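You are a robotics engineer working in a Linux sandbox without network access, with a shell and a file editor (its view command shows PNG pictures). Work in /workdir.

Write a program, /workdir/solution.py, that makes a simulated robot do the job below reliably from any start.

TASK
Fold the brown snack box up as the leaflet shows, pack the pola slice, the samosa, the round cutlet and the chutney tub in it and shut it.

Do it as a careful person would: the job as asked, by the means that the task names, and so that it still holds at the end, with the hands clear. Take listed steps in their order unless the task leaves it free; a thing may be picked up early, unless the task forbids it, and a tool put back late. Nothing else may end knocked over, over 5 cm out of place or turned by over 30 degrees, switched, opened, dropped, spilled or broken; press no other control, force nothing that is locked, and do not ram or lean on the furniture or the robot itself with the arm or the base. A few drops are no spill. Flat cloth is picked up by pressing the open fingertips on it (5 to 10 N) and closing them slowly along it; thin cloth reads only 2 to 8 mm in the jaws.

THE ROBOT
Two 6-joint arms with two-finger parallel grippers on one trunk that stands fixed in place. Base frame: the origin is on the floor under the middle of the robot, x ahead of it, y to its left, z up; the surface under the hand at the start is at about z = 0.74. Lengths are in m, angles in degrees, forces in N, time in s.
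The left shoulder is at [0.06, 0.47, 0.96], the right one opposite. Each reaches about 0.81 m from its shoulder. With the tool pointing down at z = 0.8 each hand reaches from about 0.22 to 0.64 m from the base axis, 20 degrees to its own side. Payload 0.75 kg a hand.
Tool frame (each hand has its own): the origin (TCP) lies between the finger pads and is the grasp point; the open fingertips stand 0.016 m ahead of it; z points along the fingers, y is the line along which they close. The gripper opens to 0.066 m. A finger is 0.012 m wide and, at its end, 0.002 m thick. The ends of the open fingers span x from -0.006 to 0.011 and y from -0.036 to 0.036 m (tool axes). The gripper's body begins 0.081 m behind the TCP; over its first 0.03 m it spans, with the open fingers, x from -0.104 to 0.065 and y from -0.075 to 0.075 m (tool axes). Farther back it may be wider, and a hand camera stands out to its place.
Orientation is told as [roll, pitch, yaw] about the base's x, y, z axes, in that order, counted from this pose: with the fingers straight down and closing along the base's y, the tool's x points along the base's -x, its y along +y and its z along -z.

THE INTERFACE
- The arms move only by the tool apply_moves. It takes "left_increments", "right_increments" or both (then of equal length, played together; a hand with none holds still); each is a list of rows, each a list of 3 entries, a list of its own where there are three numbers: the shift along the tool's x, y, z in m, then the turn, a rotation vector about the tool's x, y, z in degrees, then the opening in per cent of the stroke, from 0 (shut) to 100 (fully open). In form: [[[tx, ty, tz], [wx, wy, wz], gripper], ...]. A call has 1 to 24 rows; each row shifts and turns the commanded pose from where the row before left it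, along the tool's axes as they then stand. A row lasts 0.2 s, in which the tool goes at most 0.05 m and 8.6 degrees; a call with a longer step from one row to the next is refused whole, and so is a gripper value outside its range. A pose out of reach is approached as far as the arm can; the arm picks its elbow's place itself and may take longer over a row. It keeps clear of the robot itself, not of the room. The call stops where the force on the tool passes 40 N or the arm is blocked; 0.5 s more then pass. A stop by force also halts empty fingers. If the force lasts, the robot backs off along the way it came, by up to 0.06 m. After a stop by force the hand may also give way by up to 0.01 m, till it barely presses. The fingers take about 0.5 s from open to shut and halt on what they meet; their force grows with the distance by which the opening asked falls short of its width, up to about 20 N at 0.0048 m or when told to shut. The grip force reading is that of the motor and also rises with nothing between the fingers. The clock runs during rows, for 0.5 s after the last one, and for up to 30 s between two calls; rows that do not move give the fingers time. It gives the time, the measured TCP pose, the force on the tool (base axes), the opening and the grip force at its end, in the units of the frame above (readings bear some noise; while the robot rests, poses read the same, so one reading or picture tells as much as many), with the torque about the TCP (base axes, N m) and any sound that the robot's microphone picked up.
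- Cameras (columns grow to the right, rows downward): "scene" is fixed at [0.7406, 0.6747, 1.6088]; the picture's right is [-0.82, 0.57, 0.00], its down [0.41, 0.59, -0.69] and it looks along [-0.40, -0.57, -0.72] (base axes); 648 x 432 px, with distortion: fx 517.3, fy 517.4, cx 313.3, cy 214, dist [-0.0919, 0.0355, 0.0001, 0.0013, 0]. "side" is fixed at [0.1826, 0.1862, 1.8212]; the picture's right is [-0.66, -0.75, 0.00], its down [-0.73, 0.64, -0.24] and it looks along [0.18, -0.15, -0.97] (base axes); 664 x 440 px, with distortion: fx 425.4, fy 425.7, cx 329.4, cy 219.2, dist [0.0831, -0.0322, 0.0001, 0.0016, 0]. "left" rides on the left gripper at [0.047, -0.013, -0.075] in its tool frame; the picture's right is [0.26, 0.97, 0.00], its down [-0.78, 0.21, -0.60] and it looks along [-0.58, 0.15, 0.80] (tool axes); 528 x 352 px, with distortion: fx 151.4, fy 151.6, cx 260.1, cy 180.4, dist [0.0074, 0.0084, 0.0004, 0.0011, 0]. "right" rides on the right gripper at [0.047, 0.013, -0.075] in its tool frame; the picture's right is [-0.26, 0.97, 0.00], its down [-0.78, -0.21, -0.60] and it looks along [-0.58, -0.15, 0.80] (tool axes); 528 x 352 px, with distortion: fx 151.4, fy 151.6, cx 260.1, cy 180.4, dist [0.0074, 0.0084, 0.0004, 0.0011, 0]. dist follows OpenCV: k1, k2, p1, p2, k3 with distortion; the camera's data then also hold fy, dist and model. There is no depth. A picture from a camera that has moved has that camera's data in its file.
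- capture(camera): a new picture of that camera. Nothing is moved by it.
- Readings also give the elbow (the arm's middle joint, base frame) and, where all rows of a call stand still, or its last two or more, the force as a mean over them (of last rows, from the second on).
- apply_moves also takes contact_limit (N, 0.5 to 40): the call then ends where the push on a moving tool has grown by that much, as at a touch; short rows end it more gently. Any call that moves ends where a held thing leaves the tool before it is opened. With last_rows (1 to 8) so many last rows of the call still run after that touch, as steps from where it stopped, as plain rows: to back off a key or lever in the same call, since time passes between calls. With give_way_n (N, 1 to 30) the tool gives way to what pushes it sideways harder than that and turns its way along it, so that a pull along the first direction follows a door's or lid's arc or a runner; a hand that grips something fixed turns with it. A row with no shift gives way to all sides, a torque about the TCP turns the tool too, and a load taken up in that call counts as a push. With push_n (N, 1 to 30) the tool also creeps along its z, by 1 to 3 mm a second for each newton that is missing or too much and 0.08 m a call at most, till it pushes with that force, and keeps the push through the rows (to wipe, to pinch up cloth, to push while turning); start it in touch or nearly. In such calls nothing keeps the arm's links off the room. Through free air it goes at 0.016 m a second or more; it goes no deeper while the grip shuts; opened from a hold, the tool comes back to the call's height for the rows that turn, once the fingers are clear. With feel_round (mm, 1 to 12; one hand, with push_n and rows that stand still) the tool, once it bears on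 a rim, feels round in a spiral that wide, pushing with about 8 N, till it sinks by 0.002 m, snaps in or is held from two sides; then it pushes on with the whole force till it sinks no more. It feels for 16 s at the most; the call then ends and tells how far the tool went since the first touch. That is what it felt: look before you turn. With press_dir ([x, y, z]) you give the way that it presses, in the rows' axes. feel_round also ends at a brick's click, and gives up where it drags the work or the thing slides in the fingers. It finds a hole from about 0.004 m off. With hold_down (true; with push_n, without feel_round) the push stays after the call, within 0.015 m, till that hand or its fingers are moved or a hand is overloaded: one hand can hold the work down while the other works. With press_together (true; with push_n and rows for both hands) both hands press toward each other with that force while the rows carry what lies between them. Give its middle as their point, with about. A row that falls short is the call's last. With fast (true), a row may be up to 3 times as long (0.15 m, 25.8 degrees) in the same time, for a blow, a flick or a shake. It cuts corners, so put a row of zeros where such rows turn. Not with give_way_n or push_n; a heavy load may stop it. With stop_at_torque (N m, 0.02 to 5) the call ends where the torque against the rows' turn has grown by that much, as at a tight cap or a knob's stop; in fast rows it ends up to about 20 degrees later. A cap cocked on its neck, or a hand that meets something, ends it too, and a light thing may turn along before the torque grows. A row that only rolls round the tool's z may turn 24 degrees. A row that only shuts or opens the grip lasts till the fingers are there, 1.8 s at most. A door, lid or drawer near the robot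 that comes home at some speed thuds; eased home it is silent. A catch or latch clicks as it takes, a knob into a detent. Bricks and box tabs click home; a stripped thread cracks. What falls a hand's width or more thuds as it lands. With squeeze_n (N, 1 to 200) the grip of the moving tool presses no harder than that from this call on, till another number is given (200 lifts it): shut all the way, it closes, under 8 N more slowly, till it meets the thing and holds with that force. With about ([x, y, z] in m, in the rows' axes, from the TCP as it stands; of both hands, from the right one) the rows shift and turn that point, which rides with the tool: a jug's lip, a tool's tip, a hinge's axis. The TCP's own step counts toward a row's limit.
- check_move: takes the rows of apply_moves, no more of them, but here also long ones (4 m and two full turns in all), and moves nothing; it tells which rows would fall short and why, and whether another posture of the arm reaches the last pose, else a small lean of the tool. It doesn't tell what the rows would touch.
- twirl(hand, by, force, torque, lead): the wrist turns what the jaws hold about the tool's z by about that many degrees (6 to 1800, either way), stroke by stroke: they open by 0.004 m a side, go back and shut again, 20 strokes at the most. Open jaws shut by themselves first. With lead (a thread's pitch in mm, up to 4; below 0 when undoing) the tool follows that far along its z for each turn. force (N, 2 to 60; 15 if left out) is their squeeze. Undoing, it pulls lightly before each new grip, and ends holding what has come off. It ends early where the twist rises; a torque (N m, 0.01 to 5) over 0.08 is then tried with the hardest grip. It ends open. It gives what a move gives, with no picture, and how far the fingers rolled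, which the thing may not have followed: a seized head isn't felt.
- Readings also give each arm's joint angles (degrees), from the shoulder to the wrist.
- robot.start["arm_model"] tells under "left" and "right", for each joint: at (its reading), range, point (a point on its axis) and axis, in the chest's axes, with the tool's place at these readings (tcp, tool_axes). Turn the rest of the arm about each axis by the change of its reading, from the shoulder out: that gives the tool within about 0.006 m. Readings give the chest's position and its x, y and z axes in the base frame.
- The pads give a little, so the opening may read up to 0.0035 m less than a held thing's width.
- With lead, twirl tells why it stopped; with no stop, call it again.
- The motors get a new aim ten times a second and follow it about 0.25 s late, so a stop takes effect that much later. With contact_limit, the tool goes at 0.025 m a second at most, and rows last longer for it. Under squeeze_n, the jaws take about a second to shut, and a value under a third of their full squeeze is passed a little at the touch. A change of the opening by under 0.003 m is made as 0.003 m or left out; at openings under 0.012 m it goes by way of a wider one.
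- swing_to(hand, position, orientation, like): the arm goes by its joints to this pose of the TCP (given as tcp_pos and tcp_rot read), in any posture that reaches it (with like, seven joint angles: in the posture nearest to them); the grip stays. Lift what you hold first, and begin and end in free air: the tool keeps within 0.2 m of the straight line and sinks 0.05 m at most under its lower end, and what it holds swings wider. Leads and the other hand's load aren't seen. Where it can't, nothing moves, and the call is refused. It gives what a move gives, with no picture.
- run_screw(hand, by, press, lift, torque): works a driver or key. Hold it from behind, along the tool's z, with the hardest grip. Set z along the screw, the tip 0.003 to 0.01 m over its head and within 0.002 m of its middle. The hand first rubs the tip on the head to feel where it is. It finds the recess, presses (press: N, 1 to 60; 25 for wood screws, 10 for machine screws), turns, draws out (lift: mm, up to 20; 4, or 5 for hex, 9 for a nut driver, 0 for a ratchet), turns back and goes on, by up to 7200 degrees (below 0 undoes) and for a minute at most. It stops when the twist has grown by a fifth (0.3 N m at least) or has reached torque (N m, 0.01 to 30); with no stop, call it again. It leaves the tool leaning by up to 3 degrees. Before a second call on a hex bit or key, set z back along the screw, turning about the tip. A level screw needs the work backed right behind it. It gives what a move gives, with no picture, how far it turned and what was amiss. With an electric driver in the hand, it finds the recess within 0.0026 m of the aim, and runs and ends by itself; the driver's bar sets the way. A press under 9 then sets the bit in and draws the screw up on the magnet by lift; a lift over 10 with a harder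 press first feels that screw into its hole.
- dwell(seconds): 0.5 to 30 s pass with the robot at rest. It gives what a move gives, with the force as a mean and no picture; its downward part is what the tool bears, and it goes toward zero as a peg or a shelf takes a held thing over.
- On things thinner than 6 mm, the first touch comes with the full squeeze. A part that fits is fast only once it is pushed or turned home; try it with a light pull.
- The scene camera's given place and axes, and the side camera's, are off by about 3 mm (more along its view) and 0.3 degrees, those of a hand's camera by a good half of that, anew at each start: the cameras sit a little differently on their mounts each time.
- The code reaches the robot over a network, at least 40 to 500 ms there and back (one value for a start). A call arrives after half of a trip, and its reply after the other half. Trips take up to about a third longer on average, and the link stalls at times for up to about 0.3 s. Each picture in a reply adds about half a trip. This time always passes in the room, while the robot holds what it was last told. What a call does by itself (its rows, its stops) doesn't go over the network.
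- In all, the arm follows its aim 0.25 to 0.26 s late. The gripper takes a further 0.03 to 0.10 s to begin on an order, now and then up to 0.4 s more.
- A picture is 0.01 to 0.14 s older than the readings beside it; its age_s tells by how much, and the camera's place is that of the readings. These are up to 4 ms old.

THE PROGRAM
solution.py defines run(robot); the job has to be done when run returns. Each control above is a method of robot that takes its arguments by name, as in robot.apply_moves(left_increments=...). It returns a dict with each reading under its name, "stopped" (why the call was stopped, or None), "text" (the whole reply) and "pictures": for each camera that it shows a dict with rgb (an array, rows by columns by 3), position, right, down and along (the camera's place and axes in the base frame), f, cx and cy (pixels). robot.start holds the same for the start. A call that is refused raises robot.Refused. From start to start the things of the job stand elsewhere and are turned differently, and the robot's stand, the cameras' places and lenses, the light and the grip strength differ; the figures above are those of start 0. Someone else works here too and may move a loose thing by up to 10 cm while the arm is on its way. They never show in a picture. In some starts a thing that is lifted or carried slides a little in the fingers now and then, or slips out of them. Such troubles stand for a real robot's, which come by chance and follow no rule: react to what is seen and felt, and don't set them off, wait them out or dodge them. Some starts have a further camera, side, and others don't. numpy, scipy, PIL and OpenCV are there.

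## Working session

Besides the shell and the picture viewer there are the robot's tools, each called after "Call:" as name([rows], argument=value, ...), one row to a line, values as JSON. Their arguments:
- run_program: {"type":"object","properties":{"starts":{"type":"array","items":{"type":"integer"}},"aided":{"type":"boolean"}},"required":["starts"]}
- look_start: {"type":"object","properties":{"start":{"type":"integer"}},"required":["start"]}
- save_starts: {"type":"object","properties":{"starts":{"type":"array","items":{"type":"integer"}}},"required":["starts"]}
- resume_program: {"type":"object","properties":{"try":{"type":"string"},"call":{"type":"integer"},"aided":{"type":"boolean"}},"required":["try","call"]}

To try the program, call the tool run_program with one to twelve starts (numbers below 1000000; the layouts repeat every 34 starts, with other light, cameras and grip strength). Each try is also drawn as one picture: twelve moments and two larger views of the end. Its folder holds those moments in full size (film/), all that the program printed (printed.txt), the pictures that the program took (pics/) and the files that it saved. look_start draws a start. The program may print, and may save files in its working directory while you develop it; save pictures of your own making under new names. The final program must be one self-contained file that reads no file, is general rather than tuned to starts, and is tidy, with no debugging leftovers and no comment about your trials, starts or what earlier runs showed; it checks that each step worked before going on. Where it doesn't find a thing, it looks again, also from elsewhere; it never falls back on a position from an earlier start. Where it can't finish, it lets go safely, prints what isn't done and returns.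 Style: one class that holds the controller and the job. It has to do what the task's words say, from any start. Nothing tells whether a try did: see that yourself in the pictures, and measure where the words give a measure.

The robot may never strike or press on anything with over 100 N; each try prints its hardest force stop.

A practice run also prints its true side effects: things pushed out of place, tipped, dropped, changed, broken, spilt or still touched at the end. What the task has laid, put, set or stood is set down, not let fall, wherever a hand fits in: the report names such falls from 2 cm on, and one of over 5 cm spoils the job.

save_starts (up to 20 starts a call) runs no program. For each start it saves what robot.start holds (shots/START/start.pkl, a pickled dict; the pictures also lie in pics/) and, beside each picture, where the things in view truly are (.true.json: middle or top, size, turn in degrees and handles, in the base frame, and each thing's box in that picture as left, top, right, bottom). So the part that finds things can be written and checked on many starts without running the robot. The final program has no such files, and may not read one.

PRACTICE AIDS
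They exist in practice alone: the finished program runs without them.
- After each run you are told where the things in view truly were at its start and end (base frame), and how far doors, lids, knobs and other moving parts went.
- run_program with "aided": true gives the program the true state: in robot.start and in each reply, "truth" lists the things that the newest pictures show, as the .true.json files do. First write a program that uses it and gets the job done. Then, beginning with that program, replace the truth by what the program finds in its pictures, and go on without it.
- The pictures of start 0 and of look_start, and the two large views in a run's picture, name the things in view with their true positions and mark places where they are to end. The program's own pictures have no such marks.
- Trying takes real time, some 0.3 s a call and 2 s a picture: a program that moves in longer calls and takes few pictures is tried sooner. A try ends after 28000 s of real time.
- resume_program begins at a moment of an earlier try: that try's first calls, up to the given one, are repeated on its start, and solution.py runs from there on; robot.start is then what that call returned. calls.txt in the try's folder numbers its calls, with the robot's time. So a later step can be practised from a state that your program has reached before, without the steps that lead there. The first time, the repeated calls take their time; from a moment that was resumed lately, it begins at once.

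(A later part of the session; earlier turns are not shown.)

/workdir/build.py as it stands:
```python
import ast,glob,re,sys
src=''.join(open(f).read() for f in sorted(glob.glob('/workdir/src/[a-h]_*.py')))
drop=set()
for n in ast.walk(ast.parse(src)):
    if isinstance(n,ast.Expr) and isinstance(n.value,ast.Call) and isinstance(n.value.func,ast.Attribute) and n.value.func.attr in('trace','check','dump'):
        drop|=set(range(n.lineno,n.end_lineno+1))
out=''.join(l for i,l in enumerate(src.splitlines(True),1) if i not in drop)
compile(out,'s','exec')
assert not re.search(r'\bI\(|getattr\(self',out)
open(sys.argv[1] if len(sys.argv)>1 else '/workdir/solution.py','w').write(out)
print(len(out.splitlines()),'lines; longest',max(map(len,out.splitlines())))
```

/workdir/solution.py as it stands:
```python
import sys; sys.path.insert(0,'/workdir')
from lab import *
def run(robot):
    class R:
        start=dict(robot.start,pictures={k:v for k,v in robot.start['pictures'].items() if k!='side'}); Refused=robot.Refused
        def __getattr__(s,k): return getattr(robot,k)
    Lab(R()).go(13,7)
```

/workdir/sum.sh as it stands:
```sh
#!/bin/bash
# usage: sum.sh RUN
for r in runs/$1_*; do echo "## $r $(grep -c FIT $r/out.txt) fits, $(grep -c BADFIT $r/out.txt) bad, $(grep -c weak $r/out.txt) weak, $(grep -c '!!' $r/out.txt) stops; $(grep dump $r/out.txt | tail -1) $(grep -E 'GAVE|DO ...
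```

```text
truly, at the start (base frame, m): brown snack box middle [0.431, 0.117, 0.741], turned 8.0 degrees; pola slice middle [0.438, -0.215, 0.761], turned 83.0 degrees; brown snack box inside top [0.431, 0.119, 0.743], turned 8.0 degrees; samosa middle [0.52, -0.224, 0.759], turned 83.0 degrees; round cutlet middle [0.604, -0.235, 0.759], turned -97.0 degrees; chutney tub middle [0.686, -0.245, 0.761], turned 83.0 degrees; brown snack box left side middle [0.311, 0.101, 0.741], turned to 0.0 degrees (shut 90.0, open 0.0); brown snack box left front ear middle [0.329, -0.025, 0.741], turned to -0.0 degrees (shut 90.0, open 0.0); brown snack box front wall middle [0.448, -0.007, 0.741], turned to -0.0 degrees (shut 90.0, open 0.0); brown snack box wall top middle [0.452, -0.034, 0.741], turned to -0.0 degrees (shut 90.0, open 0.0); brown snack box inner wall middle [0.456, -0.061, 0.741], turned to 0.0 degrees (shut 90.0, open 0.0); small white board middle [0.562, -0.23, 0.745], turned 83.0 degrees; brown snack box left back ear middle [0.294, 0.225, 0.741], turned to 0.0 degrees (shut 90.0, open 0.0); brown snack box back wall middle [0.414, 0.242, 0.741], turned to -0.0 degrees (shut 90.0, open 0.0); brown snack box right side middle [0.55, 0.134, 0.741], turned to 0.0 degrees (shut 90.0, open 0.0); brown snack box right front ear middle [0.568, 0.008, 0.741], turned to -0.0 degrees (shut 90.0, open 0.0)
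truly, at the end (base frame, m): brown snack box middle [0.389, 0.031, 0.741], turned 0.0 degrees; pola slice middle [0.429, 0.077, 0.754], turned -93.0 degrees; brown snack box inside top [0.389, 0.032, 0.743], turned 0.0 degrees; samosa middle [0.354, 0.066, 0.752], turned -137.0 degrees; round cutlet middle [0.432, -0.007, 0.752], turned -93.0 degrees; chutney tub middle [0.353, -0.01, 0.754], turned 38.0 degrees; small white board middle [0.562, -0.23, 0.745], turned 83.0 degrees; brown snack box wall top middle [0.389, -0.068, 0.79], turned to 79.8 degrees (shut 90.0, open 0.0); brown snack box left front ear middle [0.322, -0.068, 0.766], turned to 89.6 degrees (shut 90.0, open 0.0)
truly, parts that move: brown snack box left side turns from 90 (shut) to 0 (open) degrees: 0 at the start, 0 to 148.6 on the way, 89.6 at the end; brown snack box left front ear turns from 90 (shut) to 0 (open) degrees: -0 at the start, -35.9 to 153.4 on the way, 89.6 at the end; brown snack box front wall turns from 90 (shut) to 0 (open) degrees: -0 at the start, -0.2 to 90.5 on the way, 89.5 at the end; brown snack box wall top turns from 90 (shut) to 0 (open) degrees: -0 at the start, -0.1 to 97.1 on the way, 79.8 at the end; brown snack box inner wall turns from 90 (shut) to 0 (open) degrees: 0 at the start, -0.1 to 112.9 on the way, 99.2 at the end; brown snack box left back ear turns from 90 (shut) to 0 (open) degrees: 0 at the start, -35.8 to 157.9 on the way, 89.7 at the end; brown snack box back wall turns from 90 (shut) to 0 (open) degrees: -0 at the start, -0.8 to 90.5 on the way, 87.5 at the end; brown snack box right side turns from 90 (shut) to 0 (open) degrees: 0 at the start, 0 to 146.5 on the way, 88.7 at the end

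start 2046: the program ran to its end; ended at 1879 s after 945 calls; force stops 0; side effects: none; picture: runs/148_start2046/film.png
truly, at the start (base frame, m): brown snack box middle [0.349, 0.02, 0.741], turned -9.0 degrees; pola slice middle [0.59, -0.346, 0.761], turned -91.0 degrees; brown snack box inside top [0.349, 0.022, 0.743], turned -9.0 degrees; samosa middle [0.507, -0.345, 0.759], turned -91.0 degrees; round cutlet middle [0.423, -0.344, 0.759], turned 89.0 degrees; chutney tub middle [0.34, -0.342, 0.761], turned -91.0 degrees; brown snack box left side middle [0.23, 0.038, 0.741], turned to 0.0 degrees (shut 90.0, open 0.0); brown snack box left front ear middle [0.211, -0.088, 0.741], turned to -0.0 degrees (shut 90.0, open 0.0); brown snack box front wall middle [0.33, -0.105, 0.741], turned to -0.0 degrees (shut 90.0, open 0.0); brown snack box wall top middle [0.326, -0.132, 0.741], turned to -0.0 degrees (shut 90.0, open 0.0); brown snack box inner wall middle [0.322, -0.158, 0.741], turned to 0.0 degrees (shut 90.0, open 0.0); small white board middle [0.465, -0.345, 0.745], turned -91.0 degrees; green napkin middle [0.538, -0.514, 0.763], its own corners [[0.553, -0.517, 0.741], [0.571, -0.41, 0.741], [0.506, -0.445, 0.754], [0.521, -0.633, 0.741]], 23% lying open; brown snack box left back ear middle [0.248, 0.162, 0.741], turned to 0.0 degrees (shut 90.0, open 0.0); brown snack box back wall middle [0.368, 0.144, 0.741], turned to -0.0 degrees (shut 90.0, open 0.0); brown snack box right side middle [0.468, 0.002, 0.741], turned to 0.0 degrees (shut 90.0, open 0.0)
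truly, at the end (base frame, m): brown snack box middle [0.404, 0.003, 0.741], turned 1.0 degrees; pola slice middle [0.437, 0.037, 0.754], turned 31.0 degrees; brown snack box inside top [0.404, 0.004, 0.743], turned 1.0 degrees; samosa middle [0.359, 0.036, 0.752], turned 104.0 degrees; round cutlet middle [0.444, -0.035, 0.752], turned -151.0 degrees; chutney tub middle [0.368, -0.039, 0.754], turned -61.0 degrees; small white board middle [0.465, -0.345, 0.745], turned -91.0 degrees; green napkin middle [0.538, -0.514, 0.763], its own corners [[0.553, -0.517, 0.741], [0.571, -0.41, 0.741], [0.506, -0.445, 0.754], [0.521, -0.633, 0.741]], 23% lying open; brown snack box wall top middle [0.406, -0.096, 0.79], turned to 79.6 degrees (shut 90.0, open 0.0); brown snack box left front ear middle [0.339, -0.097, 0.766], turned to 89.6 degrees (shut 90.0, open 0.0); brown snack box front wall middle [0.406, -0.099, 0.766], turned to 89.5 degrees (shut 90.0, open 0.0); brown snack box inner wall middle [0.406, -0.092, 0.767], turned to 99.4 degrees (shut 90.0, open 0.0); brown snack box lid flap middle [0.406, -0.088, 0.763], turned to 85.5 degrees (shut 90.0, open 0.0)
truly, parts that move: brown snack box left side turns from 90 (shut) to 0 (open) degrees: 0 at the start, 0 to 148 on the way, 89.6 at the end; brown snack box left front ear turns from 90 (shut) to 0 (open) degrees: -0 at the start, -29.4 to 152.9 on the way, 89.6 at the end; brown snack box front wall turns from 90 (shut) to 0 (open) degrees: -0 at the start, -0.2 to 90.6 on the way, 89.5 at the end; brown snack box wall top turns from 90 (shut) to 0 (open) degrees: -0 at the start, -0 to 98 on the way, 79.6 at the end; brown snack box inner wall turns from 90 (shut) to 0 (open) degrees: 0 at the start,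 -0.4 to 111 on the way, 99.4 at the end; brown snack box left back ear turns from 90 (shut) to 0 (open) degrees: 0 at the start, -29.6 to 157.6 on the way, 89.9 at the end; brown snack box back wall turns from 90 (shut) to 0 (open) degrees: -0 at the start, -0.8 to 90.5 on the way, 87.7 at the end; brown snack box right side turns from 90 (shut) to 0 (open) degrees: 0 at the start, 0 to 146.2 on the way, 89.6 at the end

start 2047: the program ran to its end; ended at 1965 s after 1014 calls; force stops 1, the hardest at 40 N; side effects: pola slice broken; pola slice was let fall 3 cm into its place; picture: runs/148_start2047/film.png
truly, at the start (base frame, m): brown snack box middle [0.364, 0.141, 0.741], turned -1.0 degrees; pola slice middle [0.557, -0.161, 0.761], turned -72.0 degrees; brown snack box inside top [0.364, 0.143, 0.743], turned -1.0 degrees; samosa middle [0.478, -0.187, 0.759], turned -72.0 degrees; round cutlet middle [0.398, -0.212, 0.759], turned 108.0 degrees; chutney tub middle [0.319, -0.237, 0.761], turned -72.0 degrees; brown snack box front wall middle [0.361, 0.016, 0.741], turned to -0.0 degrees (shut 90.0, open 0.0); brown snack box wall top middle [0.36, -0.012, 0.741], turned to -0.0 degrees (shut 90.0, open 0.0); brown snack box inner wall middle [0.36, -0.039, 0.741], turned to 0.0 degrees (shut 90.0, open 0.0); brown snack box left front ear middle [0.24, 0.017, 0.741], turned to -0.0 degrees (shut 90.0, open 0.0); brown snack box left side middle [0.243, 0.144, 0.741], turned to 0.0 degrees (shut 90.0, open 0.0); brown snack box right front ear middle [0.481, 0.011, 0.741], turned to -0.0 degrees (shut 90.0, open 0.0); brown snack box right side middle [0.484, 0.139, 0.741], turned to 0.0 degrees (shut 90.0, open 0.0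); brown snack box back wall middle [0.366, 0.267, 0.741], turned to -0.0 degrees (shut 90.0, open 0.0); small white board middle [0.438, -0.2, 0.745], turned -72.0 degrees; brown snack box left back ear middle [0.246, 0.269, 0.741], turned to 0.0 degrees (shut 90.0, open 0.0)
truly, at the end (base frame, m): brown snack box middle [0.381, 0.027, 0.741], turned -1.0 degrees; pola slice middle [0.439, -0.036, 0.772], turned -91.0 degrees; brown snack box inside top [0.381, 0.029, 0.743], turned -1.0 degrees; samosa middle [0.426, 0.066, 0.752], turned -108.0 degrees; round cutlet middle [0.338, 0.07, 0.752], turned -87.0 degrees; chutney tub middle [0.343, -0.013, 0.754], turned -58.0 degrees; brown snack box wall top middle [0.379, -0.071, 0.79], turned to 80.2 degrees (shut 90.0, open 0.0); brown snack box lid flap middle [0.38, -0.063, 0.787], turned to 89.8 degrees (shut 90.0, open 0.0); brown snack box lid middle [0.381, 0.035, 0.798], turned to 88.1 degrees (shut 90.0, open 0.0); brown snack box inner wall middle [0.379, -0.068, 0.767], turned to 98.8 degrees (shut 90.0, open 0.0); brown snack box front wall middle [0.379, -0.075, 0.766], turned to 89.5 degrees (shut 90.0, open 0.0); brown snack box left front ear middle [0.312, -0.07, 0.766], turned to 89.6 degrees (shut 90.0, open 0.0); brown snack box right front ear middle [0.447, -0.072, 0.766], turned to 89.6 degrees (shut 90.0, open 0.0); brown snack box left lid wing middle [0.288, 0.032, 0.779], turned to 87.7 degrees (shut 90.0, open 0.0); brown snack box right lid wing middle [0.472, 0.029, 0.779], turned to 92.9 degrees (shut 90.0, open 0.0); brown snack box left side middle [0.284, 0.029, 0.766], turned to 89.2 degrees (shut 90.0, open 0.0)
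truly, parts that move: brown snack box front wall turns from 90 (shut) to 0 (open) degrees: -0 at the start, -0.2 to 90.7 on the way, 89.5 at the end; brown snack box wall top turns from 90 (shut) to 0 (open) degrees: -0 at the start, -1.1 to 97.5 on the way, 80.2 at the end; brown snack box inner wall turns from 90 (shut) to 0 (open) degrees: 0 at the start, 0 to 110 on the way, 98.8 at the end; brown snack box left front ear turns from 90 (shut) to 0 (open) degrees: -0 at the start, -27.9 to 153.8 on the way, 89.6 at the end; brown snack box left side turns from 90 (shut) to 0 (open) degrees: 0 at the start, 0 to 146.9 on the way, 89.2 at the end; brown snack box right front ear turns from 90 (shut) to 0 (open) degrees: -0 at the start, -27.9 to 153.5 on the way, 89.6 at the end; brown snack box right side turns from 90 (shut) to 0 (open) degrees: 0 at the start, 0 to 146.7 on the way, 89.2 at the end; brown snack box back wall turns from 90 (shut) to 0 (open) degrees: -0 at the start, -0.7 to 90.5 on the way, 87 at the end

start 2048: the program ran to its end; ended at 1421 s after 846 calls; force stops 1, the hardest at 40 N; side effects: none; picture: runs/148_start2048/film.png
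truly, at the start (base frame, m): brown snack box middle [0.432, 0.145, 0.741], turned 23.0 degrees; pola slice middle [0.533, -0.151, 0.761], turned -89.0 degrees; brown snack box inside top [0.431, 0.146, 0.743], turned 23.0 degrees; samosa middle [0.45, -0.153, 0.759], turned -89.0 degrees; round cutlet middle [0.366, -0.153, 0.759], turned 91.0 degrees; chutney tub middle [0.283, -0.154, 0.761], turned -89.0 degrees; small white board middle [0.408, -0.153, 0.745], turned -89.0 degrees; brown snack box left side middle [0.321, 0.097, 0.741], turned to 0.0 degrees (shut 90.0, open 0.0); brown snack box left front ear middle [0.372, -0.02, 0.741], turned to -0.0 degrees (shut 90.0, open 0.0); brown snack box left back ear middle [0.271, 0.212, 0.741], turned to 0.0 degrees (shut 90.0, open 0.0); green napkin middle [0.638, -0.414, 0.763], its own corners [[0.653, -0.417, 0.741], [0.671, -0.31, 0.741], [0.606, -0.345, 0.754], [0.621, -0.533, 0.741]], 23% lying open; brown snack box inner wall middle [0.503, -0.02, 0.741], turned to 0.0 degrees (shut 90.0, open 0.0); brown snack box front wall middle [0.482, 0.03, 0.741], turned to -0.0 degrees (shut 90.0, open 0.0); brown snack box wall top middle [0.493, 0.004, 0.741], turned to -0.0 degrees (shut 90.0, open 0.0); brown snack box back wall middle [0.381, 0.26, 0.741], turned to -0.0 degrees (shut 90.0, open 0.0); brown snack box left lid wing middle [0.23, 0.33, 0.741], turned to 0.0 degrees (shut 90.0, open 0.0)
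truly, at the end (base frame, m): brown snack box middle [0.387, 0.053, 0.741], turned 0.0 degrees; pola slice middle [0.432, 0.105, 0.754], turned -129.0 degrees; brown snack box inside top [0.387, 0.054, 0.743], turned 0.0 degrees; samosa middle [0.357, 0.095, 0.752], turned -150.0 degrees; round cutlet middle [0.429, 0.011, 0.752], turned -44.0 degrees; chutney tub middle [0.347, 0.014, 0.754], turned -91.0 degrees; small white board middle [0.408, -0.153, 0.745], turned -89.0 degrees; green napkin middle [0.638, -0.414, 0.763], its own corners [[0.653, -0.417, 0.741], [0.671, -0.31, 0.741], [0.606, -0.345, 0.754], [0.621, -0.533, 0.741]], 23% lying open
truly, parts that move: brown snack box left side turns from 90 (shut) to 0 (open) degrees: 0 at the start, 0 to 148.5 on the way, 89.5 at the end; brown snack box left front ear turns from 90 (shut) to 0 (open) degrees: -0 at the start, -35.7 to 152 on the way, 89.6 at the end; brown snack box left back ear turns from 90 (shut) to 0 (open) degrees: 0 at the start, -35.6 to 156.8 on the way, 89.7 at the end; brown snack box inner wall turns from 90 (shut) to 0 (open) degrees: 0 at the start, -0.1 to 110.6 on the way, 99.1 at the end; brown snack box front wall turns from 90 (shut) to 0 (open) degrees: -0 at the start, -0.2 to 90.6 on the way, 89.5 at the end; brown snack box wall top turns from 90 (shut) to 0 (open) degrees: -0 at the start, -0.1 to 97.9 on the way, 80.8 at the end; brown snack box back wall turns from 90 (shut) to 0 (open) degrees: -0 at the start, -0.6 to 90.5 on the way, 87.5 at the end; brown snack box left lid wing turns from 90 (shut) to 0 (open) degrees: 0 at the start, 0 to 164.5 on the way, 88.6 at the end

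start 2049: the program ran to its end; ended at 1604 s after 860 calls; force stops 1, the hardest at 42 N; side effects: none; picture: runs/148_start2049/film.png
truly, at the start (base frame, m): brown snack box middle [0.369, 0.126, 0.741], turned 6.0 degrees; pola slice middle [0.287, -0.21, 0.761], turned 96.0 degrees; brown snack box inside top [0.369, 0.127, 0.743], turned 6.0 degrees; samosa middle [0.369, -0.2, 0.759], turned 96.0 degrees; round cutlet middle [0.453, -0.191, 0.759], turned -84.0 degrees; chutney tub middle [0.536, -0.182, 0.761], turned 96.0 degrees; brown snack box left front ear middle [0.262, -0.013, 0.741], turned to -0.0 degrees (shut 90.0, open 0.0); brown snack box left side middle [0.249, 0.114, 0.741], turned to 0.0 degrees (shut 90.0, open 0.0); brown snack box front wall middle [0.381, 0.001, 0.741], turned to -0.0 degrees (shut 90.0, open 0.0); brown snack box wall top middle [0.384, -0.027, 0.741], turned to -0.0 degrees (shut 90.0, open 0.0); brown snack box inner wall middle [0.387, -0.053, 0.741], turned to 0.0 degrees (shut 90.0, open 0.0); small white board middle [0.412, -0.196, 0.745], turned 96.0 degrees; brown snack box left back ear middle [0.237, 0.239, 0.741], turned to 0.0 degrees (shut 90.0, open 0.0); brown snack box back wall middle [0.357, 0.251, 0.741], turned to -0.0 degrees (shut 90.0, open 0.0); brown snack box right front ear middle [0.502, 0.011, 0.741], turned to -0.0 degrees (shut 90.0, open 0.0); brown snack box right side middle [0.489, 0.138, 0.741], turned to 0.0 degrees (shut 90.0, open 0.0)
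truly, at the end (base frame, m): brown snack box middle [0.384, 0.028, 0.741], turned 0.0 degrees; pola slice middle [0.423, 0.076, 0.754], turned -88.0 degrees; brown snack box inside top [0.384, 0.03, 0.743], turned 0.0 degrees; samosa middle [0.351, 0.072, 0.752], turned -13.0 degrees; round cutlet middle [0.427, -0.011, 0.752], turned 125.0 degrees; chutney tub middle [0.346, -0.011, 0.754], turned 125.0 degrees; small white board middle [0.413, -0.196, 0.745], turned 96.0 degrees; green napkin middle [0.588, -0.463, 0.763], its own corners [[0.603, -0.467, 0.741], [0.621, -0.36, 0.741], [0.556, -0.395, 0.754], [0.571, -0.583, 0.741]], 23% lying open; brown snack box wall top middle [0.384, -0.07, 0.79], turned to 80.4 degrees (shut 90.0, open 0.0); brown snack box left front ear middle [0.316, -0.07, 0.766], turned to 89.6 degrees (shut 90.0, open 0.0); brown snack box front wall middle [0.384, -0.073, 0.766], turned to 89.5 degrees (shut 90.0, open 0.0)
truly, parts that move: brown snack box left front ear turns from 90 (shut) to 0 (open) degrees: -0 at the start, -37.9 to 153.4 on the way, 89.6 at the end; brown snack box left side turns from 90 (shut) to 0 (open) degrees: 0 at the start, 0 to 149.2 on the way, 89.6 at the end; brown snack box front wall turns from 90 (shut) to 0 (open) degrees: -0 at the start, -0.2 to 90.6 on the way, 89.5 at the end; brown snack box wall top turns from 90 (shut) to 0 (open) degrees: -0 at the start, -0.1 to 98.2 on the way, 80.4 at the end; brown snack box inner wall turns from 90 (shut) to 0 (open) degrees: 0 at the start, 0 to 109.6 on the way, 98.6 at the end; brown snack box left back ear turns from 90 (shut) to 0 (open) degrees: 0 at the start, -37.9 to 157.7 on the way, 89.7 at the end; brown snack box back wall turns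 from 90 (shut) to 0 (open) degrees: -0 at the start, -0.7 to 90.5 on the way, 87.5 at the end; brown snack box right front ear turns from 90 (shut) to 0 (open) degrees: -0 at the start, -37 to 150.8 on the way, 89.6 at the end

start 2050: the program ran to its end; ended at 1484 s after 905 calls; force stops 3, the hardest at 41 N; side effects: none; picture: runs/148_start2050/film.png
truly, at the start (base frame, m): brown snack box middle [0.409, 0.177, 0.741], turned 23.0 degrees; pola slice middle [0.555, -0.202, 0.761], turned -93.0 degrees; brown snack box inside top [0.409, 0.178, 0.743], turned 23.0 degrees; samosa middle [0.472, -0.198, 0.759], turned -93.0 degrees; round cutlet middle [0.388, -0.193, 0.759], turned 87.0 degrees; chutney tub middle [0.305, -0.189, 0.761], turned -93.0 degrees; small white board middle [0.43, -0.196, 0.745], turned -93.0 degrees; brown snack box left side middle [0.298, 0.13, 0.741], turned to 0.0 degrees (shut 90.0, open 0.0); brown snack box left front ear middle [0.347, 0.013, 0.741], turned to -0.0 degrees (shut 90.0, open 0.0); brown snack box left back ear middle [0.25, 0.246, 0.741], turned to 0.0 degrees (shut 90.0, open 0.0); brown snack box front wall middle [0.458, 0.061, 0.741], turned to -0.0 degrees (shut 90.0, open 0.0); brown snack box wall top middle [0.469, 0.036, 0.741], turned to -0.0 degrees (shut 90.0, open 0.0); brown snack box inner wall middle [0.479, 0.011, 0.741], turned to 0.0 degrees (shut 90.0, open 0.0); brown snack box back wall middle [0.361, 0.293, 0.741], turned to -0.0 degrees (shut 90.0, open 0.0); brown snack box right side middle [0.521, 0.223, 0.741], turned to 0.0 degrees (shut 90.0, open 0.0); brown snack box right front ear middle [0.57, 0.106, 0.741], turned to -0.0 degrees (shut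 90.0, open 0.0)
truly, at the end (base frame, m): brown snack box middle [0.383, 0.029, 0.741], turned 0.0 degrees; pola slice middle [0.439, 0.074, 0.754], turned -120.0 degrees; brown snack box inside top [0.383, 0.031, 0.743], turned 0.0 degrees; samosa middle [0.339, 0.063, 0.752], turned 102.0 degrees; round cutlet middle [0.425, -0.015, 0.752], turned -63.0 degrees; chutney tub middle [0.345, -0.01, 0.754], turned -78.0 degrees; small white board middle [0.43, -0.196, 0.745], turned -93.0 degrees; green napkin middle [0.638, -0.414, 0.763], its own corners [[0.653, -0.417, 0.741], [0.671, -0.31, 0.741], [0.606, -0.345, 0.754], [0.621, -0.533, 0.741]], 23% lying open; brown snack box wall top middle [0.383, -0.07, 0.79], turned to 80.2 degrees (shut 90.0, open 0.0); brown snack box left front ear middle [0.315, -0.069, 0.766], turned to 89.6 degrees (shut 90.0, open 0.0); brown snack box front wall middle [0.383, -0.073, 0.766], turned to 89.5 degrees (shut 90.0, open 0.0)
truly, parts that move: brown snack box left side turns from 90 (shut) to 0 (open) degrees: 0 at the start, 0 to 154.4 on the way, 89.7 at the end; brown snack box left front ear turns from 90 (shut) to 0 (open) degrees: -0 at the start, -58.1 to 152.8 on the way, 89.6 at the end; brown snack box left back ear turns from 90 (shut) to 0 (open) degrees: 0 at the start, -58 to 151.9 on the way, 89.4 at the end; brown snack box front wall turns from 90 (shut) to 0 (open) degrees: -0 at the start, -0.2 to 90.8 on the way, 89.5 at the end; brown snack box wall top turns from 90 (shut) to 0 (open) degrees: -0 at the start, -1 to 97.4 on the way, 80.2 at the end; brown snack box inner wall turns from 90 (shut) to 0 (open) degrees: 0 at the start, -0.6 to 110.8 on the way, 98.8 at the end; brown snack box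 back wall turns from 90 (shut) to 0 (open) degrees: -0 at the start, -0.7 to 90.5 on the way, 87.5 at the end; brown snack box right side turns from 90 (shut) to 0 (open) degrees: 0 at the start, 0 to 146 on the way, 88.7 at the end

start 2051: the program ran to its end; ended at 1783 s after 909 calls; force stops 2, the hardest at 40 N; side effects: none; picture: runs/148_start2051/film.png
truly, at the start (base frame, m): brown snack box middle [0.43, 0.128, 0.741], turned 25.0 degrees; pola slice middle [0.309, -0.288, 0.761], turned 98.0 degrees; brown snack box inside top [0.43, 0.13, 0.743], turned 25.0 degrees; samosa middle [0.391, -0.277, 0.759], turned 98.0 degrees; round cutlet middle [0.475, -0.265, 0.759], turned -82.0 degrees; chutney tub middle [0.557, -0.254, 0.761], turned 98.0 degrees; brown snack box left side middle [0.321, 0.077, 0.741], turned to 0.0 degrees (shut 90.0, open 0.0); brown snack box left front ear middle [0.375, -0.038, 0.741], turned to -0.0 degrees (shut 90.0, open 0.0); brown snack box left back ear middle [0.268, 0.19, 0.741], turned to 0.0 degrees (shut 90.0, open 0.0); brown snack box front wall middle [0.484, 0.014, 0.741], turned to -0.0 degrees (shut 90.0, open 0.0); small white board middle [0.433, -0.271, 0.745], turned 98.0 degrees; brown snack box wall top middle [0.495, -0.011, 0.741], turned to -0.0 degrees (shut 90.0, open 0.0); brown snack box back wall middle [0.377, 0.242, 0.741], turned to -0.0 degrees (shut 90.0, open 0.0); brown snack box inner wall middle [0.507, -0.035, 0.741], turned to 0.0 degrees (shut 90.0, open 0.0); brown snack box left lid wing middle [0.224, 0.307, 0.741], turned to 0.0 degrees (shut 90.0, open 0.0); brown snack box right side middle [0.54, 0.179, 0.741], turned to 0.0 degrees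 (shut 90.0, open 0.0)
truly, at the end (base frame, m): brown snack box middle [0.387, 0.026, 0.741], turned 1.0 degrees; pola slice middle [0.426, 0.067, 0.754], turned -92.0 degrees; brown snack box inside top [0.387, 0.028, 0.743], turned 1.0 degrees; samosa middle [0.352, 0.07, 0.752], turned -10.0 degrees; round cutlet middle [0.433, -0.017, 0.752], turned -157.0 degrees; chutney tub middle [0.347, -0.015, 0.754], turned 128.0 degrees; small white board middle [0.433, -0.271, 0.745], turned 98.0 degrees; green napkin middle [0.638, -0.464, 0.763], its own corners [[0.653, -0.467, 0.741], [0.671, -0.36, 0.741], [0.606, -0.395, 0.754], [0.621, -0.583, 0.741]], 23% lying open; brown snack box wall top middle [0.389, -0.072, 0.79], turned to 82.2 degrees (shut 90.0, open 0.0); brown snack box left front ear middle [0.321, -0.073, 0.766], turned to 89.6 degrees (shut 90.0, open 0.0)
truly, parts that move: brown snack box left side turns from 90 (shut) to 0 (open) degrees: 0 at the start, 0 to 145.4 on the way, 89.5 at the end; brown snack box left front ear turns from 90 (shut) to 0 (open) degrees: -0 at the start, -24.5 to 153.6 on the way, 89.6 at the end; brown snack box left back ear turns from 90 (shut) to 0 (open) degrees: 0 at the start, -24.6 to 156.9 on the way, 89.7 at the end; brown snack box front wall turns from 90 (shut) to 0 (open) degrees: -0 at the start, -0.2 to 90.7 on the way, 89.5 at the end; brown snack box wall top turns from 90 (shut) to 0 (open) degrees: -0 at the start, -1.1 to 97.5 on the way, 82.2 at the end; brown snack box back wall turns from 90 (shut) to 0 (open) degrees: -0 at the start, -1.8 to 90.5 on the way, 87.5 at the end; brown snack box inner wall turns from 90 (shut) to 0 (open) degrees: 0 at the start, -0.1 to 118.5 on the way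, 98.3 at the end; brown snack box left lid wing turns from 90 (shut) to 0 (open) degrees: 0 at the start, 0 to 163.7 on the way, 88.6 at the end

start 2035: the program ran to its end; ended at 1449 s after 848 calls; force stops 1, the hardest at 40 N; side effects: none; picture: runs/148_start2035/film.png
truly, at the start (base frame, m): brown snack box middle [0.488, 0.135, 0.741], turned -8.0 degrees; pola slice middle [0.65, -0.177, 0.761], turned -90.0 degrees; brown snack box inside top [0.488, 0.137, 0.743], turned -8.0 degrees; samosa middle [0.568, -0.178, 0.759], turned -90.0 degrees; round cutlet middle [0.483, -0.178, 0.759], turned 90.0 degrees; chutney tub middle [0.4, -0.178, 0.761], turned -90.0 degrees; brown snack box left side middle [0.368, 0.151, 0.741], turned to 0.0 degrees (shut 90.0, open 0.0); brown snack box left front ear middle [0.351, 0.025, 0.741], turned to -0.0 degrees (shut 90.0, open 0.0); brown snack box front wall middle [0.471, 0.01, 0.741], turned to -0.0 degrees (shut 90.0, open 0.0); brown snack box wall top middle [0.467, -0.017, 0.741], turned to -0.0 degrees (shut 90.0, open 0.0); small white board middle [0.525, -0.178, 0.745], turned -90.0 degrees; brown snack box inner wall middle [0.464, -0.043, 0.741], turned to 0.0 degrees (shut 90.0, open 0.0); brown snack box left back ear middle [0.385, 0.275, 0.741], turned to 0.0 degrees (shut 90.0, open 0.0); brown snack box back wall middle [0.505, 0.26, 0.741], turned to -0.0 degrees (shut 90.0, open 0.0); brown snack box right side middle [0.607, 0.119, 0.741], turned to 0.0 degrees (shut 90.0, open 0.0); brown snack box right front ear middle [0.59, -0.007, 0.741], turned to -0.0 degrees (shut 90.0, open 0.0)
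truly, at the end (base frame, m): brown snack box middle [0.398, 0.025, 0.741], turned 0.0 degrees; pola slice middle [0.435, 0.069, 0.754], turned -92.0 degrees; brown snack box inside top [0.398, 0.027, 0.743], turned 0.0 degrees; samosa middle [0.361, 0.068, 0.752], turned -15.0 degrees; round cutlet middle [0.436, -0.02, 0.752], turned -60.0 degrees; chutney tub middle [0.36, -0.012, 0.754], turned -75.0 degrees; small white board middle [0.525, -0.178, 0.745], turned -90.0 degrees; brown snack box wall top middle [0.398, -0.073, 0.79], turned to 82.3 degrees (shut 90.0, open 0.0); brown snack box left front ear middle [0.331, -0.073, 0.766], turned to 89.6 degrees (shut 90.0, open 0.0)
truly, parts that move: brown snack box left side turns from 90 (shut) to 0 (open) degrees: 0 at the start, 0 to 146.8 on the way, 89.6 at the end; brown snack box left front ear turns from 90 (shut) to 0 (open) degrees: -0 at the start, -27.9 to 153.7 on the way, 89.6 at the end; brown snack box front wall turns from 90 (shut) to 0 (open) degrees: -0 at the start, -0.2 to 90.6 on the way, 89.5 at the end; brown snack box wall top turns from 90 (shut) to 0 (open) degrees: -0 at the start, -0.8 to 97.7 on the way, 82.3 at the end; brown snack box inner wall turns from 90 (shut) to 0 (open) degrees: 0 at the start, 0 to 111.5 on the way, 98.1 at the end; brown snack box left back ear turns from 90 (shut) to 0 (open) degrees: 0 at the start, -27.9 to 156.2 on the way, 89.7 at the end; brown snack box back wall turns from 90 (shut) to 0 (open) degrees: -0 at the start, -0.9 to 90.5 on the way, 87.5 at the end; brown snack box right side turns from 90 (shut) to 0 (open) degrees: 0 at the start, 0 to 146.4 on the way, 88.7 at the end

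start 2023: the program ran to its end; ended at 1431 s after 901 calls; force stops 1, the hardest at 40 N; side effects: none; picture: runs/148_start2023/film.png
truly, at the start (base frame, m): brown snack box middle [0.393, 0.122, 0.741], turned 32.0 degrees; pola slice middle [0.539, -0.192, 0.761], turned -101.0 degrees; brown snack box inside top [0.392, 0.124, 0.743], turned 32.0 degrees; samosa middle [0.458, -0.177, 0.759], turned -101.0 degrees; round cutlet middle [0.375, -0.16, 0.759], turned 79.0 degrees; chutney tub middle [0.294, -0.144, 0.761], turned -101.0 degrees; brown snack box left side middle [0.291, 0.058, 0.741], turned to 0.0 degrees (shut 90.0, open 0.0); brown snack box back wall middle [0.327, 0.229, 0.741], turned to -0.0 degrees (shut 90.0, open 0.0); brown snack box left back ear middle [0.225, 0.165, 0.741], turned to 0.0 degrees (shut 90.0, open 0.0); brown snack box right side middle [0.496, 0.186, 0.741], turned to 0.0 degrees (shut 90.0, open 0.0); brown snack box front wall middle [0.46, 0.015, 0.741], turned to -0.0 degrees (shut 90.0, open 0.0); brown snack box right back ear middle [0.429, 0.292, 0.741], turned to 0.0 degrees (shut 90.0, open 0.0); small white board middle [0.416, -0.169, 0.745], turned -101.0 degrees; brown snack box left front ear middle [0.358, -0.05, 0.741], turned to -0.0 degrees (shut 90.0, open 0.0); brown snack box lid middle [0.263, 0.331, 0.741], turned to 0.0 degrees (shut 90.0, open 0.0); brown snack box wall top middle [0.474, -0.008, 0.741], turned to -0.0 degrees (shut 90.0, open 0.0)
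truly, at the end (base frame, m): brown snack box middle [0.382, 0.044, 0.741], turned 0.0 degrees; pola slice middle [0.431, 0.093, 0.754], turned -136.0 degrees; brown snack box inside top [0.382, 0.046, 0.743], turned 0.0 degrees; samosa middle [0.34, 0.082, 0.752], turned 110.0 degrees; round cutlet middle [0.423, 0.0, 0.752], turned -72.0 degrees; chutney tub middle [0.343, 0.007, 0.754], turned -101.0 degrees; green napkin middle [0.538, -0.413, 0.763], its own corners [[0.553, -0.417, 0.741], [0.571, -0.31, 0.741], [0.506, -0.345, 0.754], [0.521, -0.533, 0.741]], 23% lying open; small white board middle [0.416, -0.169, 0.745], turned -101.0 degrees
truly, parts that move: brown snack box left side turns from 90 (shut) to 0 (open) degrees: 0 at the start, 0 to 146.2 on the way, 89.6 at the end; brown snack box back wall turns from 90 (shut) to 0 (open) degrees: -0 at the start, -1 to 90.5 on the way, 87.5 at the end; brown snack box left back ear turns from 90 (shut) to 0 (open) degrees: 0 at the start, -27.9 to 154.1 on the way, 89.7 at the end; brown snack box right side turns from 90 (shut) to 0 (open) degrees: 0 at the start, 0 to 146.8 on the way, 89.6 at the end; brown snack box front wall turns from 90 (shut) to 0 (open) degrees: -0 at the start, -0.3 to 90.6 on the way, 89.5 at the end; brown snack box right back ear turns from 90 (shut) to 0 (open) degrees: 0 at the start, -27.9 to 153.1 on the way, 89.7 at the end; brown snack box left front ear turns from 90 (shut) to 0 (open) degrees: -0 at the start, -27.9 to 153.6 on the way, 89.6 at the end; brown snack box lid turns from 90 (shut) to 0 (open) degrees: 0 at the start, -1.2 to 94.4 on the way, 94.4 at the end
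```

```bash
cd /workdir; python3 build.py; wc -l solution.py; ./sum.sh 148 | cut -c1-220 | head -60; cat show.sh
```

```text
2113 lines; longest 120
2113 solution.py
## runs/148_start2023 108 fits, 6 bad, 0 weak, 15 stops; dump 899 step 13 real 1026s DONE
409 TROUBLE ('the right arm was stopped')
 home o 53.6 back=88 lid=94 tuck=86 nbe=90 fbe=90
## runs/148_start2035 116 fits, 4 bad, 2 weak, 2 stops; dump 846 step 13 real 998s DONE
647 TROUBLE ('the lid is out of reach')
    raise_lid < raise_back < attempt
 home o 53.8 top=82 back=88 lid=94 tuck=84
## runs/148_start2042 122 fits, 6 bad, 0 weak, 1 stops; dump 948 step 13 real 1194s DONE
723 TROUBLE ('the right arm was stopped')
929 TROUBLE ('the lid does not stay shut')
    shut_lid < attempt
 home o 53.5 
## runs/148_start2043 111 fits, 7 bad, 5 weak, 5 stops; dump 880 step 13 real 1043s DONE
 home o 54.1 lid=94 tuck=86
## runs/148_start2044 116 fits, 6 bad, 2 weak, 6 stops; dump 870 step 13 real 1047s DONE
851 TROUBLE ('the lid does not stay shut')
    shut_lid < attempt
 home o 53.4 
## runs/148_start2045 108 fits, 4 bad, 3 weak, 7 stops; dump 901 step 13 real 1092s DONE
782 TROUBLE ('the box has moved')
    carry < pack < attempt
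 home o 54.3 lid=94 tuck=86 T=389,31,0
## runs/148_start2046 142 fits, 14 bad, 7 weak, 4 stops; dump 943 step 13 real 1230s DONE
247 TROUBLE ('the far front ear is out of reach')
    turn_ear < turn_ears < attempt
422 TROUBLE ('the front wall is out of reach')
    roll_front < lock_front < attempt
 home o 53.7 back=88 lid=94 tuck=86 fbe=91
## runs/148_start2047 146 fits, 17 bad, 12 weak, 7 stops; dump 828 step 12 real 1002s GAVE UP
680 TROUBLE ('the right arm was stopped')
708 TROUBLE ('the right arm was stopped')
718 TROUBLE ('the pola slice cannot be reached')
    plan_carry < carry < pack < attempt
738 TROUBLE ('the samosa has moved')
    food_shift < carry < pack < attempt
899 TROUBLE ('the lid does not stay shut')
    shut_lid < attempt
919 TROUBLE ('the lid does not stay shut')
    shut_lid < attempt
938 TROUBLE ('the lid does not stay shut')
    shut_lid < attempt
 home o 53.6 lid=92 tuck=87
## runs/148_start2048 106 fits, 6 bad, 0 weak, 5 stops; dump 844 step 13 real 963s DONE
721 TROUBLE ('the round cutlet has moved')
    food_shift < carry < pack < attempt
 home o 54.4 back=88 lid=94 tuck=86
## runs/148_start2049 114 fits, 4 bad, 0 weak, 6 stops; dump 858 step 13 real 1062s DONE
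639 TROUBLE ('the lid is out of reach')
    raise_lid < raise_back < attempt
 home o 54.0 lid=94 tuck=86
## runs/148_start2050 116 fits, 5 bad, 0 weak, 7 stops; dump 903 step 13 real 1045s DONE
451 TROUBLE ('the right arm was stopped')
 home o 54.4 lid=94 tuck=85
## runs/148_start2051 129 fits, 24 bad, 0 weak, 6 stops; dump 907 step 13 real 1190s DONE
253 TROUBLE ('the far front ear does not stay in')
    turn_ears < attempt
888 TROUBLE ('the lid does not stay shut')
    shut_lid < attempt
 home o 54.0 
#!/bin/bash
awk -v a=$2 -v b=$3 '($1+0>=a && $1+0<=b) || (($1=="!!"||$1=="~~") && $2>=a && $2<=b)' runs/$1/out.txt | sed 's/apply_moves stopped in//; s/the commanded.*//' | cut -c1-${4:-115}
```

```bash
cd /workdir; cat src/g_pack.py
```

```text
    # ------------------------------------------------------------ packing

    def spot_food(self, name, views, low, high, step=0.002):
        """The clearest sight of a food between two corners, on whatever it lies, or None."""
        view, seen = max(((view, match_food(view, FOODS[name], low, high, BOARD, step)) for view in views),
                         key=lambda pair: pair[1].score)
        if seen.score < 0.55:
            return None
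        around = np.c_[seen.p[:2] + _ring(0.04), np.full(24, BOARD)]
        pixels = project(view, around)[0][None]
        white = (sample(view['warm'], pixels, 1.0) < 0.3) & (sample(view['light'], pixels) > 4.4)
        inside = abs(self.in_box(seen.p[:2])).max() < 0.095
        if inside or white.mean() < 0.15:
            seen = match_food(view, FOODS[name], seen.p - 0.015, seen.p + 0.015, TABLE + CARD * inside, step)
        seen.inside = inside
        return seen

    def find_food(self, name, hint=None):
        """Find a food with the fixed cameras or by looking over the table, and then from close by."""
        def close_look(point, yaw):
            self.view_from(hand, point, 0.1, yaw)
            return self.spot_food(name, [self.view(hand)], point - 0.05, point + 0.05)

        hand, low, high = 'right', (0.2, -0.55), (0.78, 0.3)
        if hint is not None and (seen := close_look(hint, 0)):
            return seen
        points = (None, (0.35, -0.2), (0.55, -0.2), self.box['p'], (0.4, -0.4), (0.6, -0.35), (0.3, -0.05))
        for point, yaw in zip(points, (0, 40, -40, 0, 70, -70, 0)):
            if point is not None:
                self.view_from(hand, np.r_[point[:2], TABLE], 0.17)
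            views = [self.view(camera) for camera in (hand, *self.fixed)[point is None:]]
            seen = self.spot_food(name, views, low, high)
            if seen and (seen := close_look(seen.p, yaw)):
                return seen
        raise Failure(f'the {name} is not to be seen')

    def food_shift(self, name, seen):
        """Make sure from above a food that it still lies as seen; a steep view also tells by how much that is off."""
        view, period = self.view('right'), FOODS[name].period
        steep = unit(view['position'] - seen.p)[2] > 0.77
        again = steep and self.spot_food(name, [view], seen.p - 0.012, seen.p + 0.012, 0.001)
        self.trace('right', f'again {again and (again.p - seen.p, again.yaw - seen.yaw, again.score)} {steep}')
        if again and abs((again.yaw - seen.yaw + period / 2) % period - period / 2) <= 15:
            return again.p - seen.p
        if food_cover(view, name, seen.p, seen.yaw) < (0.7 if steep else 0.3):
            raise Failure(f'the {name} has moved')
        return np.zeros(3)

    def in_box(self, points):
        """Points of the table's plane in the box's frame."""
        return (points - self.box['p'][:2]) @ self.box['R'][:2, :2]

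    def plan_carry(self, name, seen):
        """The easiest grip on a food with which it can also be set down in a free part of the box."""
        arm, food = self.arms['right'], FOODS[name]
        card = card_points(self.box)
        packed = [self.box['p'][:2] + outline @ self.box['R'][:2, :2].T for outline in self.packed.values()]
        around = np.concatenate([card[card[:, 2] > TABLE + 0.012]] + [np.c_[outline, np.full(len(outline), TABLE + z)]
                                                                      for outline in packed for z in (0.01, 0.025)])
        spots = [spot for spot in (self.at(x, y, CARD) for x, y in SPOTS)
                 if all(gap(outline, [spot]) > 0.025 for outline in packed)]
        options = sorted(((lean, tilt) for lean in (0, 12, -12, 22, -22, 30, -30, 37, -37, 43, -43)
                          for tilt in (0, 8, -8, 15, -15, 22, -22)), key=lambda way: abs(way[0]) + 4 * abs(way[1]))

        def grip(p, yaw, way, middle, lean, tilt):
            R = turn(Z, yaw + way - 90) @ turn(X, tilt) @ turn(Y, lean) @ DOWN
            point = p + turn(Z, yaw) @ middle + (0.011 + 0.012 * np.sin(np.radians(abs(tilt)))) * Z
            return dict(p=point - R @ [0.003, 0, 0.009], R=R)

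        def effort(pose, opening, rise):
            """How awkward it is to go down to a pose, or None where that is out of reach or touches something."""
            if np.linalg.norm(pose['p'] - 0.19 * pose['R'][:, 2] - arm.points[1]) > 0.68:
                return None
            if any(hand_gap(pose, opening, around - up * Z) < 0.005 for up in (0, 0.015, 0.03)):
                return None
            joints = track(arm, [pose, dict(pose, p=pose['p'] + rise * Z)], 14)
            return None if joints is None else abs(np.degrees(joints[0, 5])) / 6 - min(np.degrees(joints[0, 2]), 60)

        @functools.cache
        def picks(lean, tilt):
            found = [(cost, way + flip, middle, width) for way, middle, width in food.grips for flip in (0, 180)
                     if (cost := effort(grip(seen.p, seen.yaw, way + flip, middle, lean, tilt),
                                        width + 0.014, 0.04)) is not None]
            return sorted(found, key=lambda pick: pick[0])[:2]

        for spot in spots:
            for lean, tilt in options:
                for _, way, middle, width in picks(lean, tilt):
                    places = []
                    for yaw in range(0, 360, 15):
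                        local = food_outline(name, np.zeros(3), yaw - yaw_of(self.box['R']))
                        p = spot - self.box['R'] @ np.r_[(local.max(0) + local.min(0)) / 2, 0]
                        outline, pose = food_outline(name, p, yaw), grip(p, yaw, way, middle, lean, tilt / 2)
                        if (abs(self.in_box(outline)).max() < 0.083
                                and all(gap(other, outline) > 0.005 for other in packed)
                                and (cost := effort(pose, width + 0.012, 0.06)) is not None):
                            places.append((cost, yaw, pose))
                    if places:
                        return (grip(seen.p, seen.yaw, way, middle, lean, tilt),
                                min(places, key=lambda place: place[:2])[2], width)
        raise Failure(f'the {name} cannot be reached')

    def set_down(self, pose):
        """Lower a held food until it rests, let it go and draw the fingers out."""
        hand = 'right'
        self.follow(hand, [dict(pose, p=pose['p'] + 0.05 * Z)], speed=0.08)
        self.settle(hand)
        self.follow(hand, [dict(p=pose['p'] + 0.015 * Z)], speed=0.08)
        self.follow(hand, [dict(p=pose['p'] - 0.0015 * Z), dict(rows=2)], speed=0.03)
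        self.trace(hand, 'set')
        self.follow(hand, [dict(opening=max(self.reading[hand + '_opening'], 0.03) + 0.011, rows=5)], squeeze_n=200)
        self.arms[hand].laden = False
        p, R = self.aimed(hand)
        self.follow(hand, [dict(p=p - 0.03 * R[:, 2]), dict(p=p - 0.03 * R[:, 2] + 0.045 * Z)], speed=0.07)

    def carry(self, name, seen):
        """Take a food gently to its place in the box and set it down; returns that place."""
        hand = 'right'
        pick, place, width = self.plan_carry(name, seen)
        self.travel(hand, pick['p'] + 0.04 * Z, pick['R'], STROKE)
        self.settle(hand)
        pick['p'] = pick['p'] + self.food_shift(name, seen)
        opening = min(STROKE, width + (0.014 if seen.inside else 0.024))
        self.follow(hand, [dict(p=pick['p'] + 0.026 * Z, opening=opening)], speed=0.06)
        self.settle(hand)
        self.follow(hand, [pick], speed=0.05)
        short = self.pose(hand)[0][2] - pick['p'][2]
        if short > 0.011:
            raise Failure(f'the fingers do not get down beside the {name}')
        if short > 0.0015:
            self.settle(hand, 0.002, 2)
        self.follow(hand, [dict(opening=0, rows=9)], squeeze_n=4)
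        self.trace(hand, 'grip')

        def check_grip():
            if self.reading[hand + '_opening'] < 0.55 * width:
                raise Failure(f'the {name} is not in the fingers')

        check_grip()
        self.arms[hand].laden, planned = True, self.box
        try:
            self.follow(hand, [dict(p=pick['p'] + 0.012 * Z)], speed=0.04)
            check_grip()
            self.travel(hand, place['p'] + 0.06 * Z, place['R'], None, place['p'][2] + 0.085 - TABLE, True)
            check_grip()
            self.look(hand)
            swivel = self.box['R'] @ planned['R'].T
            place = dict(p=self.box['p'] + swivel @ (place['p'] - planned['p']), R=swivel @ place['R'])
            if (self.box['p'][0] < self.table_edge + 0.04
                    or track(self.arms[hand], [dict(place, p=place['p'] + 0.05 * Z), place], 10) is None):
                raise Failure('the box has moved')
        except Failure:
            self.follow(hand, [dict(opening=0, rows=3)], squeeze_n=4)
            self.fallen = self.reading[hand + '_opening'] < 0.55 * width
            if not self.fallen:
                self.travel(hand, pick['p'] + 0.05 * Z, pick['R'], None, 0.11, True)
                self.set_down(pick)
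            raise
        self.set_down(place)
        return place['p']

    def pack(self, name):
        """Bring a food into the box, and see that it lies there."""
        self.place_box('packing')
        seen = self.find_food(name)
        self.trace('right', f'seen {name} {seen.score:.2f} {seen.p} {seen.yaw}')
        if self.fallen or abs(self.in_box(food_outline(name, seen.p, seen.yaw))).max() > 0.088:
            self.fallen = False
            seen = self.find_food(name, self.carry(name, seen))
            self.trace('right', f'seen {name} {seen.score:.2f} {seen.p} {seen.yaw}')
        outline = self.in_box(food_outline(name, seen.p, seen.yaw))
        if abs(outline).max() > 0.094:
            raise Failure(f'the {name} is not in the box')
        self.packed[name] = outline
```

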